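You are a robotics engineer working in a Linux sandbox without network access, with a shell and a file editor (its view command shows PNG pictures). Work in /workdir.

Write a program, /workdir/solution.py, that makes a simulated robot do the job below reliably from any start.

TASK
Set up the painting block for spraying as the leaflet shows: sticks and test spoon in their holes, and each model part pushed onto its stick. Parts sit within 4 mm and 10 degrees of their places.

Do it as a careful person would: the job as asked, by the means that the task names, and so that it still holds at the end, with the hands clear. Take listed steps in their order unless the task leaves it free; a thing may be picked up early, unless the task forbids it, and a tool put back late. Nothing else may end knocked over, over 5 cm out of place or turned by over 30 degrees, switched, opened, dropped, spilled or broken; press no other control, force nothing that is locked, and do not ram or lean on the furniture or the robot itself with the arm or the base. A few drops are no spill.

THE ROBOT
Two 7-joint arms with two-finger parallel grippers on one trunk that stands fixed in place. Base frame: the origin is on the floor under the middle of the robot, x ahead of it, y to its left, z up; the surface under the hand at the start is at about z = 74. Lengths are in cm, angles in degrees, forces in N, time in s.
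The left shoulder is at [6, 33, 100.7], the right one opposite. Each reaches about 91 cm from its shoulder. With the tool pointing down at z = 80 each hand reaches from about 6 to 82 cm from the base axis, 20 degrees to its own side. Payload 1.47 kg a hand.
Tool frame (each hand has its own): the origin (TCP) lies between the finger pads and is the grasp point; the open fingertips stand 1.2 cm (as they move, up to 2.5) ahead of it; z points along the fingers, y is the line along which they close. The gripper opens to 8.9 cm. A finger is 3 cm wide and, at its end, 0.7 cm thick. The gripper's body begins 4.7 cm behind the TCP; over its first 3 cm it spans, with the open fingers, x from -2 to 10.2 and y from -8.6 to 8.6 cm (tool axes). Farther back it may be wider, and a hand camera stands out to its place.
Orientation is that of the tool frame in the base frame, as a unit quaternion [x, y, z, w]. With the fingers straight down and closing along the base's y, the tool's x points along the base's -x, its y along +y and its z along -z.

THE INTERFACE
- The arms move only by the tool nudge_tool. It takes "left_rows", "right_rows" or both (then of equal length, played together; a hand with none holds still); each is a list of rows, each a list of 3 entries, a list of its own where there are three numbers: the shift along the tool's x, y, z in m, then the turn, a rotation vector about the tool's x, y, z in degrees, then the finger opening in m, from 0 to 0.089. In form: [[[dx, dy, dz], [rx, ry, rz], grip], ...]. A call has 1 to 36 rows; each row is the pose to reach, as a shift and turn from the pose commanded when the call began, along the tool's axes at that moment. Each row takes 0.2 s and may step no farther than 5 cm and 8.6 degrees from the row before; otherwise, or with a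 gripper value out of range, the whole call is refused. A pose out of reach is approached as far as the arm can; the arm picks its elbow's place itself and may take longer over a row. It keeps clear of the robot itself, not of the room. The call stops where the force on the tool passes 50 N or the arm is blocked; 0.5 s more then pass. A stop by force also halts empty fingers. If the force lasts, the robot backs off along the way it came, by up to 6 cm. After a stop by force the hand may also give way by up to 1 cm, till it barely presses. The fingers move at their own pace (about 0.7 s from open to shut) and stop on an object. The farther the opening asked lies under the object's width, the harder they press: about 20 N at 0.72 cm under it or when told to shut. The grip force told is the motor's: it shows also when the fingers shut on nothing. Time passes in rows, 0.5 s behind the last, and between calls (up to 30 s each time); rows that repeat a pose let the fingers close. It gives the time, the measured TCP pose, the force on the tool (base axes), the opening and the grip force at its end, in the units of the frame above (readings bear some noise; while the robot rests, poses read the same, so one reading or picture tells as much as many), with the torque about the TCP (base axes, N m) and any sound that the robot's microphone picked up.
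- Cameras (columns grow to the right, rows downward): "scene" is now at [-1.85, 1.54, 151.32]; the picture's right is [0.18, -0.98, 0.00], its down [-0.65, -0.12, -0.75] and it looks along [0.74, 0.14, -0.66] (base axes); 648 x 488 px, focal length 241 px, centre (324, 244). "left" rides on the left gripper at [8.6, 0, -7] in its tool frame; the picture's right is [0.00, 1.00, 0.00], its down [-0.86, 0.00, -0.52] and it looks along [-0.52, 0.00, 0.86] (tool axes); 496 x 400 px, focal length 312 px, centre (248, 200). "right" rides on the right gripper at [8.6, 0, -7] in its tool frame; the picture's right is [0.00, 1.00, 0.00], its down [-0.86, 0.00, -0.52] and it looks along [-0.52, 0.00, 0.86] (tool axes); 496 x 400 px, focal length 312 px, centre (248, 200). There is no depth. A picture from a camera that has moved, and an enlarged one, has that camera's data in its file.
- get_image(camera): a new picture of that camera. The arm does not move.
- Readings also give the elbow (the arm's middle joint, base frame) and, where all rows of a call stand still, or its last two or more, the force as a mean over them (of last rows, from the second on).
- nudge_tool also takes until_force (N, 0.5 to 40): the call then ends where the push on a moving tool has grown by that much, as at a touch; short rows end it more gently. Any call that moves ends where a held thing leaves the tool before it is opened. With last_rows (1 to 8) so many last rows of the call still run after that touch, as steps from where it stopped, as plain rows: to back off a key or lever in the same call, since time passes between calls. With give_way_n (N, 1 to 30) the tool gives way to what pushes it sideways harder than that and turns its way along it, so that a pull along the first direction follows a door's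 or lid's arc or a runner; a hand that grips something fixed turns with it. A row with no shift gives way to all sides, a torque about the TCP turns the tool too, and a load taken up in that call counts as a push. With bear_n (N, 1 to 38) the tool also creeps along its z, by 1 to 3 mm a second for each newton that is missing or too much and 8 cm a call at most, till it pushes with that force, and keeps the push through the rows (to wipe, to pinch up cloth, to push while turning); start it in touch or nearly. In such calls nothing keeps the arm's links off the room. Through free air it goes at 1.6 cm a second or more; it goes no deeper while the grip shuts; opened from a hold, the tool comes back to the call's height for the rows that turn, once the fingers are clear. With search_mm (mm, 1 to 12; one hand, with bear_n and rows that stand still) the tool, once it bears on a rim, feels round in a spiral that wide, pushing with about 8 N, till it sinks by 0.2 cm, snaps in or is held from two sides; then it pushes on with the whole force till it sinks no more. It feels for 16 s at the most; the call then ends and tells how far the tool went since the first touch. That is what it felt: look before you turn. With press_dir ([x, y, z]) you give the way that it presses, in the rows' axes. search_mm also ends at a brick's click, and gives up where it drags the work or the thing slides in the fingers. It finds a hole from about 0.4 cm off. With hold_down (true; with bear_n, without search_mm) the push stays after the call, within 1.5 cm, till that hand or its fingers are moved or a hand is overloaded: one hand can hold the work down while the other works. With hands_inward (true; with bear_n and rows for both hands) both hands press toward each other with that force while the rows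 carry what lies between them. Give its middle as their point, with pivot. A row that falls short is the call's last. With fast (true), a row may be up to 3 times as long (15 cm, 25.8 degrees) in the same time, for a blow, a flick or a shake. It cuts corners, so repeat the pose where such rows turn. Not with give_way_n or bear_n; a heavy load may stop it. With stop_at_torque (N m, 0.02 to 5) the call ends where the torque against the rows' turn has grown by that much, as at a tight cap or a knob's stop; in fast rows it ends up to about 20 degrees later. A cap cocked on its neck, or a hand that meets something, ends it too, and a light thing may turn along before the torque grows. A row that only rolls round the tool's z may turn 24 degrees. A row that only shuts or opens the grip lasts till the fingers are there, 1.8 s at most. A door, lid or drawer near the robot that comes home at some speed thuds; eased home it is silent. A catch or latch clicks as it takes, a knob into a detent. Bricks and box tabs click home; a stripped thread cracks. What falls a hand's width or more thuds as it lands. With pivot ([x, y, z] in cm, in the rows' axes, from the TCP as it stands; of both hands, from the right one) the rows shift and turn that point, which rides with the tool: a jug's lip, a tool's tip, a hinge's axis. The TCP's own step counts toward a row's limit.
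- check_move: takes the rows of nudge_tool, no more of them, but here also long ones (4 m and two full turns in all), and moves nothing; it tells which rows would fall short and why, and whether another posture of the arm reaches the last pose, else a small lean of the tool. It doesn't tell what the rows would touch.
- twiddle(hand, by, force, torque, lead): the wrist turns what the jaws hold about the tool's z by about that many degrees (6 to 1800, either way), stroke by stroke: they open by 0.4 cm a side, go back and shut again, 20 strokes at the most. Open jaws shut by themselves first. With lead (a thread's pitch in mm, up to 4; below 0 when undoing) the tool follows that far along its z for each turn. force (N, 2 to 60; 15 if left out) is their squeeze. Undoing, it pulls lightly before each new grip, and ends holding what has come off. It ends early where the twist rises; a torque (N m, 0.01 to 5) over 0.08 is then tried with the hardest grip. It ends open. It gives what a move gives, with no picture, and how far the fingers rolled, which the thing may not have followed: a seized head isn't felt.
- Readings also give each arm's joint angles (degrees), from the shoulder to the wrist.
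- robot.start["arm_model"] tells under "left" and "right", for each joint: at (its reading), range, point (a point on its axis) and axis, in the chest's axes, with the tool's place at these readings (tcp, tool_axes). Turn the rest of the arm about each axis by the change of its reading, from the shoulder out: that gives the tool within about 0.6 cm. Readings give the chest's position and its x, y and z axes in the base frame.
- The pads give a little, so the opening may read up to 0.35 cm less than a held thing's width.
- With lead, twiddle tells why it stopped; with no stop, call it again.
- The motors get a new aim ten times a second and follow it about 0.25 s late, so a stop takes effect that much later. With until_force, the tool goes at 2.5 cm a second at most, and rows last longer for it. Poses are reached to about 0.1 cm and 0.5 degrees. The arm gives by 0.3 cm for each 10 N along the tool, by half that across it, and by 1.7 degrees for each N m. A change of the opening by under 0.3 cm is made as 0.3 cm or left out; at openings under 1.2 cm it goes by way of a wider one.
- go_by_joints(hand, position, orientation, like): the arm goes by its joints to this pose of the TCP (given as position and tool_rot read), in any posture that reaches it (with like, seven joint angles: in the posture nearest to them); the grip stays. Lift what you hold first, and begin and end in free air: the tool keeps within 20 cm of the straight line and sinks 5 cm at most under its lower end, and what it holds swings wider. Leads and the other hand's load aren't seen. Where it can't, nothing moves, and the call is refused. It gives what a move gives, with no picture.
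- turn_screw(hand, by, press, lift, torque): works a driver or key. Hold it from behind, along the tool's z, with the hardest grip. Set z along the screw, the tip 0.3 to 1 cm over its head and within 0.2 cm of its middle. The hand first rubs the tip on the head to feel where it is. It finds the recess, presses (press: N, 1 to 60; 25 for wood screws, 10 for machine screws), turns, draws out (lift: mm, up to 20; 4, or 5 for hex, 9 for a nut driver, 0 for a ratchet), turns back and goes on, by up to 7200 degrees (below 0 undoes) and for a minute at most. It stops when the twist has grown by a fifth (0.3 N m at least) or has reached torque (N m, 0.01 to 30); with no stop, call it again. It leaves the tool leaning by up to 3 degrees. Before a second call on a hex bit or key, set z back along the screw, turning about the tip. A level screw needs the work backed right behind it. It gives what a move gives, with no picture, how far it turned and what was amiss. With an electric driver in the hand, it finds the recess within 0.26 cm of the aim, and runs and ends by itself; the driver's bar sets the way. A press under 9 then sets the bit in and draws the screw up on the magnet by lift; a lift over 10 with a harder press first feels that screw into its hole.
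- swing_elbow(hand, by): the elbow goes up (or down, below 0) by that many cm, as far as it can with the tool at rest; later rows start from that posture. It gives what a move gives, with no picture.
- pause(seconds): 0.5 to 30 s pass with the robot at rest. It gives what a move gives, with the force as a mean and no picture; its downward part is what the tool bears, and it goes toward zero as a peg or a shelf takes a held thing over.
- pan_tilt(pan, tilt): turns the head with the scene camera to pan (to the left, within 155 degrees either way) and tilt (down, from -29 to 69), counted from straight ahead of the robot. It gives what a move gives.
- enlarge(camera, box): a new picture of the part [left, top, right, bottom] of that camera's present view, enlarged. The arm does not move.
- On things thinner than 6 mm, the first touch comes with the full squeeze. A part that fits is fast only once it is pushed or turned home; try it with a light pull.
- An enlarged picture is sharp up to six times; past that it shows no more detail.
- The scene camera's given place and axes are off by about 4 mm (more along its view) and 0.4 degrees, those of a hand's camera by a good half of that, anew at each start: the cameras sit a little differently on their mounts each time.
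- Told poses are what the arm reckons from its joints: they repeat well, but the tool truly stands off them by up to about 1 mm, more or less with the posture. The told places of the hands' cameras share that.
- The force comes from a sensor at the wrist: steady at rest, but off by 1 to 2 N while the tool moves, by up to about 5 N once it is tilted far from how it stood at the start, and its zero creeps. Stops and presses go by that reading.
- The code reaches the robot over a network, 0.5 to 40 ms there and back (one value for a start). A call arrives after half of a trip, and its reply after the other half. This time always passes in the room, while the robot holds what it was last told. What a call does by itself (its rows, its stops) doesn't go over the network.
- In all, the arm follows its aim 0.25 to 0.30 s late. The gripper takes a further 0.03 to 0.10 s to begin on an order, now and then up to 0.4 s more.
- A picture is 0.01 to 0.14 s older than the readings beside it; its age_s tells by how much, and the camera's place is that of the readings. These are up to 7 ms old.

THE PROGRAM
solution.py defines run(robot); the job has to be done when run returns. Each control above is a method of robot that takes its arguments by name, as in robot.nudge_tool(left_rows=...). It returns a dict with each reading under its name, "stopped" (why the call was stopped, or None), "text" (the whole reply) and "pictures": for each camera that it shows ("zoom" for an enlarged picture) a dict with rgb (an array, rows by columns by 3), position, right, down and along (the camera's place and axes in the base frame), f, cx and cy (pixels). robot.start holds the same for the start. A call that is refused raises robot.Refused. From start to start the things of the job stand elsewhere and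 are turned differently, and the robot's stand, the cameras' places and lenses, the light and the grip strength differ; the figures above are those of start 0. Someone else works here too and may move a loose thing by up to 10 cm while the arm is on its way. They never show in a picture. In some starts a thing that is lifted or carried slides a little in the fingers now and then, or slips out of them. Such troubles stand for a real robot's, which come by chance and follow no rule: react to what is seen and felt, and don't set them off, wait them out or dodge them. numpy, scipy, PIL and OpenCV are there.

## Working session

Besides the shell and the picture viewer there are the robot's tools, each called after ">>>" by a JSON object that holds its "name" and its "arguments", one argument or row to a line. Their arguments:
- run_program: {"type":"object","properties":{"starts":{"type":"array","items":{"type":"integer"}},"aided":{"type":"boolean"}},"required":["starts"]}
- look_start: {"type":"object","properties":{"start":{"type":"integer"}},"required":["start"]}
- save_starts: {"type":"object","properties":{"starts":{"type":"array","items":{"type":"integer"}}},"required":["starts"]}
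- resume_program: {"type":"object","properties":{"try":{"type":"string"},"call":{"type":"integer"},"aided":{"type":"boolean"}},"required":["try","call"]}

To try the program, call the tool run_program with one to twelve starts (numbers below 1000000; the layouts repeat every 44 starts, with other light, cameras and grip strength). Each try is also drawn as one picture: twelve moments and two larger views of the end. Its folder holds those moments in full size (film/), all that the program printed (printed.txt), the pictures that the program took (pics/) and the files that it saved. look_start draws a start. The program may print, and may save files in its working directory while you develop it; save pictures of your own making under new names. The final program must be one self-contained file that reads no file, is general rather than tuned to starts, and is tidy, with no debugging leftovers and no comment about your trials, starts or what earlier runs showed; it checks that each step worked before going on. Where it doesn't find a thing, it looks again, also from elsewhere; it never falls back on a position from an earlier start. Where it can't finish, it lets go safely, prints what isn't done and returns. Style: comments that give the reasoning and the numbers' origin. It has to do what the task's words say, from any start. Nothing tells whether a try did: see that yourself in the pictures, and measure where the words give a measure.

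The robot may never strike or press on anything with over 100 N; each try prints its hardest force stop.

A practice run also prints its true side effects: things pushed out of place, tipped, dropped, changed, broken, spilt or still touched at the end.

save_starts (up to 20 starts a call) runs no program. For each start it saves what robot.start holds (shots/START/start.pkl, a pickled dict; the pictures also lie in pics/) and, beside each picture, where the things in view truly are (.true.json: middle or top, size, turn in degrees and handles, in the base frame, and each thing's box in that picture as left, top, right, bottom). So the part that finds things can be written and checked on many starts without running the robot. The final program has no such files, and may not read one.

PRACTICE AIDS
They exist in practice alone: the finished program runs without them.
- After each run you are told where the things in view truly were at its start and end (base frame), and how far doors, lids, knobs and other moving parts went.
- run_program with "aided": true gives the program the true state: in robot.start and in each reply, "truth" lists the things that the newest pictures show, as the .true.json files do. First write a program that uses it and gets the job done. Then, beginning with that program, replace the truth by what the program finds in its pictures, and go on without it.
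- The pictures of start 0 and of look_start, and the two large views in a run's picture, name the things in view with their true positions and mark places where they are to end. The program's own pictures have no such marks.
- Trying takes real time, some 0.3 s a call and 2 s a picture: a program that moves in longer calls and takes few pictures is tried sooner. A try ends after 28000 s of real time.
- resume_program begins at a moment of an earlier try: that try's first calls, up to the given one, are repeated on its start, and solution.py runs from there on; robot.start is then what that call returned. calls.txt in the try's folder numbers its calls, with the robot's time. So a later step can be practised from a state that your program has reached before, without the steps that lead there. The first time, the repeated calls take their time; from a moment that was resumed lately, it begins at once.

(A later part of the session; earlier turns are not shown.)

```bash
cd /workdir; sed -n 1601,2108p solution.py
```

```text
                        self.examine(guess)

    # Looking closely

    def examine(self, guess):
        """Finds out from three sides whether a thing is about where it is guessed to be, and how it lies."""
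        kind, point = guess.kind, guess.bulk()
        arm = self.observer(point)
        # Known things are hidden with a margin, or the fit might settle on one of them.
        hiding = self.screens(*self.things) + [(thing.kind.shrouds, thing.pose) for thing in self.things]
        views = [arm.look(hiding, point, kind.size + 9) for _ in self.tour(arm, point)]
        if len(views) < 3:
            return
        thing = Thing(kind, find_fallen(views, kind, point))
        seen = np.median([score(view, kind.solids, thing.pose) for view in views]) > SEEN
        sunken = kind.lowest(thing.pose) < TABLE - .5 or thing.bulk()[2] < TABLE + self.heights(thing.bulk()) - .5
        if seen and not sunken and self.is_new(thing):
            self.things.append(thing)
            slot = self.slot_at(kind, thing.pose)
            if slot:
                slot.thing = thing
            for level in () if slot else TABLE + np.array([0, STAND_TOP, BLOCK_TOP]):
                if abs(kind.lowest(thing.pose) - level) < .5:
                    thing.pose = kind.settled(thing.pose, level)

    def check_fixture(self, arm, fixture):
        """Measures a fixture in the arm's present posture, so that the arm's own error drops out."""
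        plain = arm.look([])
        view = plain.behind(self.screens(fixture))
        level = shift((TABLE - fixture.pose[2, 3]) * Z) @ fixture.pose
        value, pose = refind(view, fixture.solids, level, .8)
        if value > SEEN:
            fixture.move(pose)
        elif in_sight(outline(view, fixture.solids, level)) > .9:
            raise Trouble(f'the {fixture.name} is no longer where it was')
        return plain

    def check_hole(self, arm, slot):
        fixture = slot.fixture
        view = arm.look(self.screens(fixture), apply(fixture.pose, slot.marks[0].middle), 6)
        pose = fit([view], slot.marks, fixture.pose, (.08, .08, 0, 0, 0, 0), reach=.2)
        if score(view, slot.marks, pose) > SEEN:
            fixture.move(pose)

    def measure(self, views, thing, reach=.6):
        """Refines a thing's pose; returns False if the pictures show that it isn't there."""
        kind, slot = thing.kind, self.slot_of(thing)
        views = [view.behind(self.screens(thing)) for view in views]
        yaws = (-12, -6, 0, 6, 12) if kind.keyed else (0,)
        rise = .05 if len(views) == 1 else .4  # one picture can't tell a rise from a lean
        if slot is None:
            _, pose = refind(views[0], kind.solids, thing.pose, reach, 0 if kind.on_end(thing.pose) else 6)
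        elif slot.under is None:
            play = np.linspace(-1, 1, 11) * 7.5 / slot.depth  # degrees: 0.13 cm of play over the hole's depth
            leans = [(0, 0, 0, a, b, yaw) for a in play for b in play for yaw in yaws]
            prior = upright(*origin(slot.ideal()), yaw_of(thing.pose))
            pose = best_fit(views, kind.solids, prior, (.06, .06, rise, 2, 2, 8), slot.pivot(), leans)
        else:
            prior = upright(*origin(slot.ideal()), yaw_of(thing.pose))
            moves = [(x, y, 0, 0, 0, yaw) for x in (-.25, 0, .25) for y in (-.25, 0, .25) for yaw in yaws]
            pose = best_fit(views, kind.solids, prior, (.3, .3, rise, 3, 3, 15), shift(origin(prior) + Z), moves)
        sight = sum(in_sight(outline(view, kind.solids, pose)) for view in views)
        seen = sum(score(view, kind.solids, pose) for view in views) > .33 * max(sight, 1)
        if seen:
            thing.pose = pose
        return seen or sight < .8

    def locate(self, arm, thing, reach=.6):
        """Measures a thing with the hand camera from where the hand is."""
        if not self.measure([arm.look([], thing.middle(), thing.kind.size + 2 * reach + 1)], thing, reach):
            self.forget(thing)
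            raise Trouble(f'the {thing.kind.name} is not where it should be')

    def check_grip(self, arm, *earlier):
        """Measures how the held thing sits in the fingers. Mostly that is as it was taken, so only clear
        evidence counts for its having sunk or swung between the pads. Earlier pictures, with other
        backgrounds, keep the background's edges from passing for its own. Returns all the pictures."""
        kind, pose = arm.load.kind, arm.pose @ arm.grip
        view = arm.look(self.screens(), apply(pose, kind.height / 2 * Z), kind.size + 2)
        del view.hiding[1]  # the load itself
        views = [view] + [old.moved(view.pose @ inverse(old.pose)) for old in earlier]
        # In the shade of the fingers white and grey say nothing, and the spoon's bowl is lost.
        solids = [Solid(solid.points, None if solid.tone in ('white', 'grey') else solid.tone) for solid in kind.solids]
        if kind is SPOON:
            solids[0].tone = 'mask'
        frame = upright(*apply(pose, arm.hold.point), yaw_of(arm.pose @ turn(Z, 90)) - 90)
        spread = np.array((.1, .06, .05, .6, 1.5, 2) if kind in PARTS else (.05, .06, .03, .6, .4, 1))
        kept = fit(views, solids, pose, spread, frame, reach=.15)
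        sink, swing = np.diag([0, 0, 1, 0, 6, 0])[[2, 4]]  # 1 cm and 6 degrees; twice that is searched
        moved = [best_fit(views, solids, kept, spread + way, frame, np.outer(steps, way))
                 for way, steps in ((sink, np.linspace(-2, -.2, 13)), (swing, np.linspace(-2, 2, 49)))]
        best = max(moved + [kept], key=lambda pose: evidence(views, solids, pose) + .09 * (pose is kept))
        arm.grip = inverse(arm.pose) @ best
        return views

    def go_over(self, arm, pose, solids, target, hiding):
        """Goes over the work near a pose, to where the hand camera sees most of a target."""
        across = pose[:3, 1] * [1, 1, 0]
        steps = np.array([a * across + b * np.cross(across, Z) for a in (0, -5, 5, -8, 8) for b in (0, -4, 4)])
        poses = shift(steps) @ arm.overhead(pose)
        seen = np.array([outline(arm.camera(pose, hiding), solids, target).seen for pose in poses])
        cost = arm.effort(poses, arm.width, self.obstacles()) / 30 + length(steps) / 60 - seen
        arm.travel(poses[cost.argmin()], self.obstacles())

    def go_over_mat(self, arm):
        """Goes to where the camera sees the held thing's lower end against the bare mat; against the
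        dotted cardboard it hardly shows. If no such place is within reach, the hand only rises."""
        pose = arm.overhead(arm.pose)
        camera = arm.camera(pose, [])
        behind = camera.on_plane(camera.project(origin(pose @ arm.grip)), self.mat)
        poses = np.array([arm.overhead(shift(spot - behind) @ pose) for spot in self.free_spots(arm.load) or [behind]])
        cost = arm.effort(poses, arm.width, self.obstacles())
        arm.travel(poses[cost.argmin()] if np.isfinite(cost).any() else pose, self.obstacles())

    def inspect(self):
        """Measures from three sides how everything sits on the block."""
        point = origin(self.block.pose) + 8 * Z
        arm = self.observer(point)
        views = [self.check_fixture(arm, self.block).moved(inverse(self.block.pose)) for _ in self.tour(arm, point)]
        views = [view.moved(self.block.pose) for view in views]
        topped = [slot.under for slot in self.block.slots if slot.thing]
        for slot in self.block.slots:
            if slot.thing and slot not in topped and not self.measure(views, slot.thing):
                self.forget(slot.thing)


# ------------------------------------------------------------------- the job

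AWKWARD = 9  # a plan that costs more leaves under 4 mm of room, or has the arm near a limit
MOST_TROUBLES = 34  # two for each thing
MOST_DRAGS = 8  # for each kind; what hasn't come free by then won't
DETOUR = 4  # what setting a thing down and taking it anew counts for
WELL_WITHIN = .75  # the share of the task's 4 mm that may be used up: a measurement is good to 1 mm
# Where to try after meeting a rim: (toward the camera, sideways). Holes catch from 1.7 mm off.
PROBES = ((0, 0), (0, 0), (.2, 0), (-.2, 0), (0, .2), (0, -.2))
# The fits are loose, so a hand that has no room to follow a thing home may let it slide the rest:
# the shares of the depth that may be left, and their costs.
SLIDES, SLIDE_COSTS = np.array([0, .3, .55]), (0, 3, 5)


class Job(Bench):

    def __init__(self, robot):
        super().__init__(robot)
        self.troubles, self.drags, self.put_aways = 0, Counter(), Counter()
        self.prepared = False
        self.sure = False  # whether all has gone as planned since the bench was last looked over

    # Handling

    def approach(self, plan):
        """Brings the hand to just over a thing; returns the plan's first tool pose as the thing now stands."""
        arm, thing, kind, slot = plan.arm, plan.thing, plan.thing.kind, self.slot_of(plan.thing)
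        tool = inverse(thing.pose) @ plan.pick

        def confirm(reach):
            self.locate(arm, thing, reach)
            if length(origin(thing.pose @ tool) - origin(plan.pick)) > 1:
                raise Trouble(f'the {kind.name} is not quite where it was')

        self.take_turn(arm)
        arm.opening = plan.opening
        self.go_over(arm, plan.pick, kind.solids, thing.pose, self.screens(thing))
        if slot:
            self.check_fixture(arm, slot.fixture)
        confirm(1.6)
        arm.reach(arm.overhead(thing.pose @ tool))
        overlap = apply(thing.pose, kind.points)[:, 2].max() - apply(plan.pick, arm.outer_points())[:, 2].min()
        arm.reach(shift((max(overlap, 2.2) + 1) * Z) @ thing.pose @ tool, 2.5)
        confirm(.6)
        return thing.pose @ tool

    def grasp(self, plan):
        arm, thing, target = plan.arm, plan.thing, self.approach(plan)
        arm.line(target, .4, until_force=6)
        if length(origin(arm.pose) - origin(target)) > .35:
            arm.give_up(target, f'the fingers stopped short of the {thing.kind.name}')
        arm.set_fingers(0)
        width = arm.width
        if abs(width - plan.hold.width) > PADS_GIVE:
            arm.set_fingers(plan.opening)
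            self.forget(thing)
            arm.give_up(target, f'the fingers closed to {width} cm instead of on the {thing.kind.name}')
        arm.load, arm.hold, arm.grip = thing, plan.hold, inverse(arm.pose) @ thing.pose
        self.take_out(thing)

    def carry(self, plan):
        out = plan.thing.pose[:3, 2] if self.slot_of(plan.thing) else Z
        self.grasp(plan)
        plan.arm.reach(shift(STRAIGHT_LIFT * out) @ plan.arm.pose, 1.0)
        self.deliver(plan.arm, plan.place)

    def drag(self, plan):
        arm, thing, way = plan.arm, plan.thing, origin(plan.place) - origin(plan.pick)
        self.drags[thing.kind] += 1
        arm.line(shift(-.4 * Z) @ self.approach(plan), .2, until_force=3)
        touch = shift(-.12 * Z) @ arm.pose  # the arm gives that much under 4 N
        arm.line(touch)
        arm.line(shift(way) @ touch, .4, until_force=9)
        self.forget(thing)
        thing.pose = shift((origin(arm.pose) - origin(touch)) / 2) @ thing.pose  # it may have slid or rolled
        arm.reach(shift(STRAIGHT_LIFT * Z) @ arm.pose, 1.0)
        self.examine(thing)

    def deliver(self, arm, place):
        slot = self.slot_at(arm.load.kind, place @ arm.grip)
        if slot:
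            self.mount(arm, place, slot)
        else:
            self.set_down(arm, place)

    @staticmethod
    def aim(arm, place, goal, height=0.0):
        """The tool pose like `place` that has the held thing `height` over a goal pose."""
        spin = 0 if arm.load.kind.keyed else yaw_of(inverse(goal) @ place @ arm.grip)
        return shift(height * Z) @ goal @ turn(Z, spin) @ inverse(arm.grip)

    def mount(self, arm, place, slot):
        """Brings the held thing into its hole or onto its stick. Thing and target are measured
        by the same camera just before, so that its errors cancel."""
        name, stick, across = arm.load.kind.name, slot.stick(), place[:3, 1] * [1, 1, 0]
        planned = (place @ arm.grip - slot.goal())[2, 3]
        slide = min(SLIDES * slot.depth, key=lambda height: abs(height - planned))

        def tool(height):
            return self.aim(arm, place, slot.goal(), height)

        views = []
        for forth, aside in PROBES:
            target = (stick.kind.solids, stick.pose) if stick else (slot.marks, slot.fixture.pose)
            self.go_over(arm, tool(0), *target, self.screens(stick))
            self.check_fixture(arm, slot.fixture)
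            if stick:
                self.locate(arm, stick)
            views = self.check_grip(arm, *views)
            if np.isinf(arm.effort(tool(slide)[None], arm.hold.opening(RELEASE_SLACK), self.obstacles(), 0)):
                raise Trouble(f'as the {name} now sits in the fingers, they have no room')
            arm.reach(arm.overhead(tool(0)))
            arm.reach(tool(slot.depth + 1), 2.0)
            if stick:
                self.locate(arm, stick)
            else:
                self.check_hole(arm, slot)
            self.check_grip(arm, *views)
            probe = shift(forth * np.cross(Z, across) + aside * across)
            if not arm.line(probe @ tool(slot.depth + .7), .3, until_force=5):
                arm.line(probe @ tool(slide or -.8), .15, until_force=5)
            short = arm.pose[2, 3] - tool(0)[2, 3]
            if slot.depth - short > min(.7, (slot.depth - slide) / 2):  # well past the rim
                return self.seat(arm, slot, probe, slide)
            # The rim's height is known, so the touch tells how low the thing hangs in the fingers.
            arm.grip = inverse(arm.pose) @ shift((slot.depth - short) * Z) @ arm.pose @ arm.grip
            arm.reach(shift(STRAIGHT_LIFT * Z) @ arm.pose, 1.0)
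            self.go_over_mat(arm)
            views = self.check_grip(arm)
        arm.give_up(place, f'the {name} stops on the rim')

    def seat(self, arm, slot, probe=np.eye(4), slide=0):
        """Sets the held thing upright, pushes it home and lets it go."""
        home = probe @ self.aim(arm, arm.pose, slot.ideal())
        short = arm.pose[2, 3] - home[2, 3]
        ways = slot.rocking(arm.pose @ arm.grip)
        for way in ways:
            arm.line(shift(way + short * Z) @ home, .1, until_force=6)
        if not slide and arm.pose[2, 3] - home[2, 3] > .15:
            arm.line(shift(ways[-1] - .8 * Z) @ home, .15, until_force=9)
        slot.thing = arm.load
        self.check_release(arm, self.let_go(arm))

    def set_down(self, arm, place):
        """Lowers the held thing until it touches the table."""
        kind, goal = arm.load.kind, place @ arm.grip
        steady = kind in PARTS and stands(arm.load.pose) and stands(goal)
        arm.travel(arm.overhead(place), self.obstacles())
        self.check_grip(arm)
        arm.reach(shift(3.5 * Z) @ goal @ inverse(arm.grip), 2.5)
        arm.line(shift(-.6 * Z) @ goal @ inverse(arm.grip), .25, until_force=4)
        thing = self.let_go(arm)
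        if steady:
            thing.pose = upright(*origin(thing.pose)[:2], TABLE, yaw_of(thing.pose))
            self.check_release(arm, thing)
        else:
            self.forget(thing)
            self.examine(thing)

    @staticmethod
    def let_go(arm):
        thing, arm.load = arm.load, None
        thing.pose = arm.pose @ arm.grip
        arm.set_fingers(arm.hold.opening(RELEASE_SLACK))
        arm.reach(shift(STRAIGHT_LIFT * Z) @ arm.pose, 1.0)
        return thing

    def check_release(self, arm, thing):
        self.go_over(arm, arm.pose, thing.kind.solids, thing.pose, self.screens(thing))
        self.locate(arm, thing)

    # Planning

    def cheapest(self, things, goals, limit=np.inf, extra=0):
        """The best plan to bring one of the things to one of the goal poses, each with its `extra` cost."""
        best = NO_PLAN
        for thing in things:
            plan, = plan_moves(self.arms, [thing], goals, self.obstacles(thing), min(limit, best.cost), extra)
            best = plan if plan.arm else best
        return best

    def stopovers(self, thing, stance=np.eye(4)):
        """The thing as it could wait in a stance: on the mat or, if it can't stand alone, in a hole."""
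        kind = thing.kind
        if kind in PARTS or not stands(stance):
            spots = self.free_spots(thing)
        else:
            spots = [origin(slot.ideal()) for slot in self.open_slots(kind)
                     if slot.fixture is self.stand or slot.kind is kind]
        yaws = range(0, 360, 360 if kind.on_end(stance) else 30)
        return [Thing(kind, upright(*spot, yaw) @ stance) for spot in spots for yaw in yaws]

    def plan_relay(self, things, goals, limit=np.inf, extra=0, stance=np.eye(4)):
        """The first of two moves by way of a stopover, with the cost of both."""
        waits = self.stopovers(things[0], stance)
        seconds = plan_moves(self.arms, waits, goals, self.obstacles(things[0]), limit - DETOUR, extra)
        seconds = [plan for plan in seconds if plan.arm]
        onward = [plan.cost + DETOUR for plan in seconds for _ in alike(plan.thing)]
        return self.cheapest(things, all_alike([plan.thing for plan in seconds]), limit, np.array(onward))

    def plan_righting(self, thing):
        """Yields moves toward standing a fallen thing up, the most direct first. The hand can tip it by about
        100 degrees at a time, and may let a part go at half the lean from which it would right itself."""
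        kind, lean = thing.kind, lean_of(thing.pose)
        stages, resting = [all_alike(self.stopovers(thing))[::2]], kind.flat_stances[1] @ inverse(unrolled(thing))
        if kind in PARTS:
            leans = turn(X, (-14, 14)) if kind is TANK else turn(Y, (-25, 25))
            stages = [(stages[0] @ leans[:, None]).reshape(-1, 4, 4)] if lean < 135 else []
            stages.append(all_alike([wait for stance in kind.stances[1:] if 50 < lean - lean_of(stance) < 100
                                     for wait in self.stopovers(thing, stance)]))
            resting = thing.pose
        resting = kind.settled(shift(-Thing(kind, resting).middle()) @ resting, 0)
        for goals in stages:
            yield self.cheapest([thing], goals)
        for goals in stages:
            yield self.plan_relay([thing], goals, stance=resting)
        yield from self.plan_freeing(thing)

    def plan_aside(self, part, point, distance):
        """The best plan to set a standing part down more than `distance` from a point."""
        waits = [wait for wait in self.stopovers(part) if length(wait.middle() - point) > distance]
        return self.cheapest([part], all_alike(waits))

    def plan_clearing(self, thing):
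        """Yields moves for a part that is on a fixture, or that the things on the block would later wall in."""
        now = self.cheapest([thing], alike(thing))
        later, = plan_moves(self.arms, [thing], alike(thing), self.obstacles(thing) + self.obstacles_to_come())
        if not now.arm:
            yield from self.plan_freeing(thing)
        elif thing.pose[2, 3] > TABLE + 1 or later.cost > max(AWKWARD, now.cost + 5):
            yield self.plan_aside(thing, thing.middle(), 2)

    def plan_freeing(self, thing):
        """Yields moves that give the fingers more room at a thing: of its neighbours, or by dragging it."""
        near = thing.kind.size / 2 + 4
        for other in self.loose():
            if other is not thing and stands(other.pose) and length(other.middle() - thing.middle()) < near:
                yield self.plan_aside(other, thing.middle(), near + 1)
        ways, gains = self.ways_out(thing)
        if stands(thing.pose):  # to where a hand can take it
            ways = ways[:, 2:][np.isfinite(gains[:, 2:])]
            ends = [Thing(thing.kind, shift(way) @ thing.pose) for way in ways]
            plans = plan_moves(self.arms, ends, all_alike(self.stopovers(thing))[::3], self.obstacles(thing))
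            options = [(way, plan.cost + length(way) / 4) for way, plan in zip(ways, plans) if plan.arm]
        else:
            options = [(line[gain.argmax()], -2 * gain.max()) for line, gain in zip(ways, gains) if gain.max() > .5]
        if self.drags[thing.kind] < MOST_DRAGS:
            yield plan_drags(self.arms, thing, options, self.obstacles(thing))

    # Steps

    def tidy(self):
        """Finds what is missing, stands up what has fallen, and moves what is in the way.
        Returns whether anything was moved."""
        for moves in range(8):
            self.seek()
            ways = [self.plan_clearing(thing) if stands(thing.pose) else self.plan_righting(thing)
                    for thing in self.loose()]
            plan = next((plan for plan in itertools.chain(*ways) if plan.arm), None)
            if not plan:
                return moves > 0
            (self.carry if plan.hold else self.drag)(plan)
        return True

    def make_room(self, guest):
        """Takes a part off the block again if it keeps the hands from the place of another thing.
        The next round puts it back."""
        parts = [slot.thing for slot in self.block.slots if slot.under and slot.thing]
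        for part in [None] + sorted(parts, key=lambda part: length(part.middle() - guest.middle()))[:3]:
            if plan_moves(self.arms, [guest], alike(guest), self.obstacles(guest, part))[0].arm:
                plan = self.plan_aside(part, part.middle(), 0) if part else NO_PLAN
                if plan.arm:
                    self.carry(plan)
                return

    def fill(self, slot):
        """Puts a thing into a slot, if there is one and a way for it."""
        if not self.unplaced(slot.kind):
            self.tidy()
        things = self.unplaced(slot.kind)
        if slot.thing or not things or (slot.under and not slot.stick()):
            return
        ends = [Thing(slot.kind, shift(height * Z) @ slot.goal()) for height in SLIDES * slot.depth]
        goals, extra = all_alike(ends), np.repeat(SLIDE_COSTS, len(alike(ends[0])))
        extra *= 10 if slot.kind is SPOON else 1  # nothing keeps it from twisting as it slides
        self.make_room(ends[-1])
        plan = self.cheapest(things, goals, extra=extra)
        if plan.cost > AWKWARD:
            relay = self.plan_relay(things, goals, plan.cost, extra)
            if relay.arm:
                self.carry(relay)
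                plan = self.cheapest([relay.thing], goals, extra=extra)
        if plan.arm:
            self.carry(plan)
        elif self.tidy():
            raise Trouble(f'there was no way yet to bring a {slot.kind.name} to its place')

    def finish(self, slot):
        """Fills a slot and, if need be, takes hold of its thing again to set it straight."""
        if not slot.thing:
            self.fill(slot)
        for _ in range(2):
            if WELL_WITHIN < slot.miss() < np.inf:
                if slot.miss() > 1:
                    self.make_room(slot.thing)
                plan = self.cheapest([slot.thing], alike(slot.thing))
                if plan.arm:
                    self.grasp(plan)
                    self.seat(plan.arm, slot)

    def put_away(self, arm):
        """Empties a hand: at a stopover or, failing that, straight down onto a free spot."""
        if arm.load and not arm.holds():
            self.forget(arm.load)
            arm.load = None
        if not arm.load:
            return
        self.put_aways[arm.load] += 1
        hopeless = self.put_aways[arm.load] > 3 and arm.load.kind not in PARTS  # it won't go into a hole like this
        for stance in arm.load.kind.flat_stances[hopeless:]:
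            goals = all_alike(self.stopovers(arm.load, stance))
            cost, = tool_costs(arm, goals, arm.grip[None], arm.hold.opening(RELEASE_SLACK), self.obstacles())
            if np.isfinite(cost).any():
                return self.deliver(arm, goals[cost.argmin()] @ inverse(arm.grip))
        held = Thing(arm.load.kind, arm.pose @ arm.grip)
        spot, *_ = self.free_spots(arm.load) + [HANDY]
        self.set_down(arm, held.kind.settled(shift(spot - held.bulk()) @ held.pose, TABLE) @ inverse(arm.grip))

    def restore(self):
        for arm in self.arms:
            self.put_away(arm)
        if self.prepared:
            self.survey()
        else:
            self.prepare()
        self.prepared = self.sure = True
        self.tidy()

    def persist(self, step, *arguments):
        """Tries a step a few times, putting the bench in order after each trouble."""
        for _ in range(5):
            try:
                if not self.sure:
                    self.restore()
                return step(*arguments)
            except (Trouble, self.robot.Refused) as trouble:
                print(f'Trouble: {trouble}.')
                self.sure = False
                self.troubles += 1
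            if self.troubles > MOST_TROUBLES:
                raise Trouble('too much has gone wrong')
        if not self.prepared:
            raise Trouble('the work could not be found')

    def work(self):
        for _ in range(3):
            for slot in self.block.slots:
                self.persist(self.finish, slot)
            self.persist(self.inspect)
            if all(slot.miss() <= WELL_WITHIN for slot in self.block.slots):
                break

    def withdraw(self):
        """Leaves the hands empty and clear, however the work went."""
        for arm in self.arms * 2:
            try:
                self.put_away(arm)
                arm.park(self.obstacles() if self.prepared else None)
            except (Trouble, self.robot.Refused) as trouble:
                print(f'Trouble: {trouble}.')


def run(robot):
    job = Job(robot)
    try:
        job.work()
    except Trouble as trouble:
        print(f'Giving up: {trouble}.')
    finally:
        job.withdraw()
    undone = [str(slot) for slot in job.block.slots if slot.miss() > 1]
    print('Not in place: ' + ', '.join(undone) + '.' if undone else 'Everything is in its place.')
```

```bash
cd /workdir; cp solution.py dev/final_v5.py; rm -rf dev/src_v5; cp -r dev/src dev/src_v5; grep -n "truth\|open(\|pickle" solution.py
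```

```text
(no output)
```

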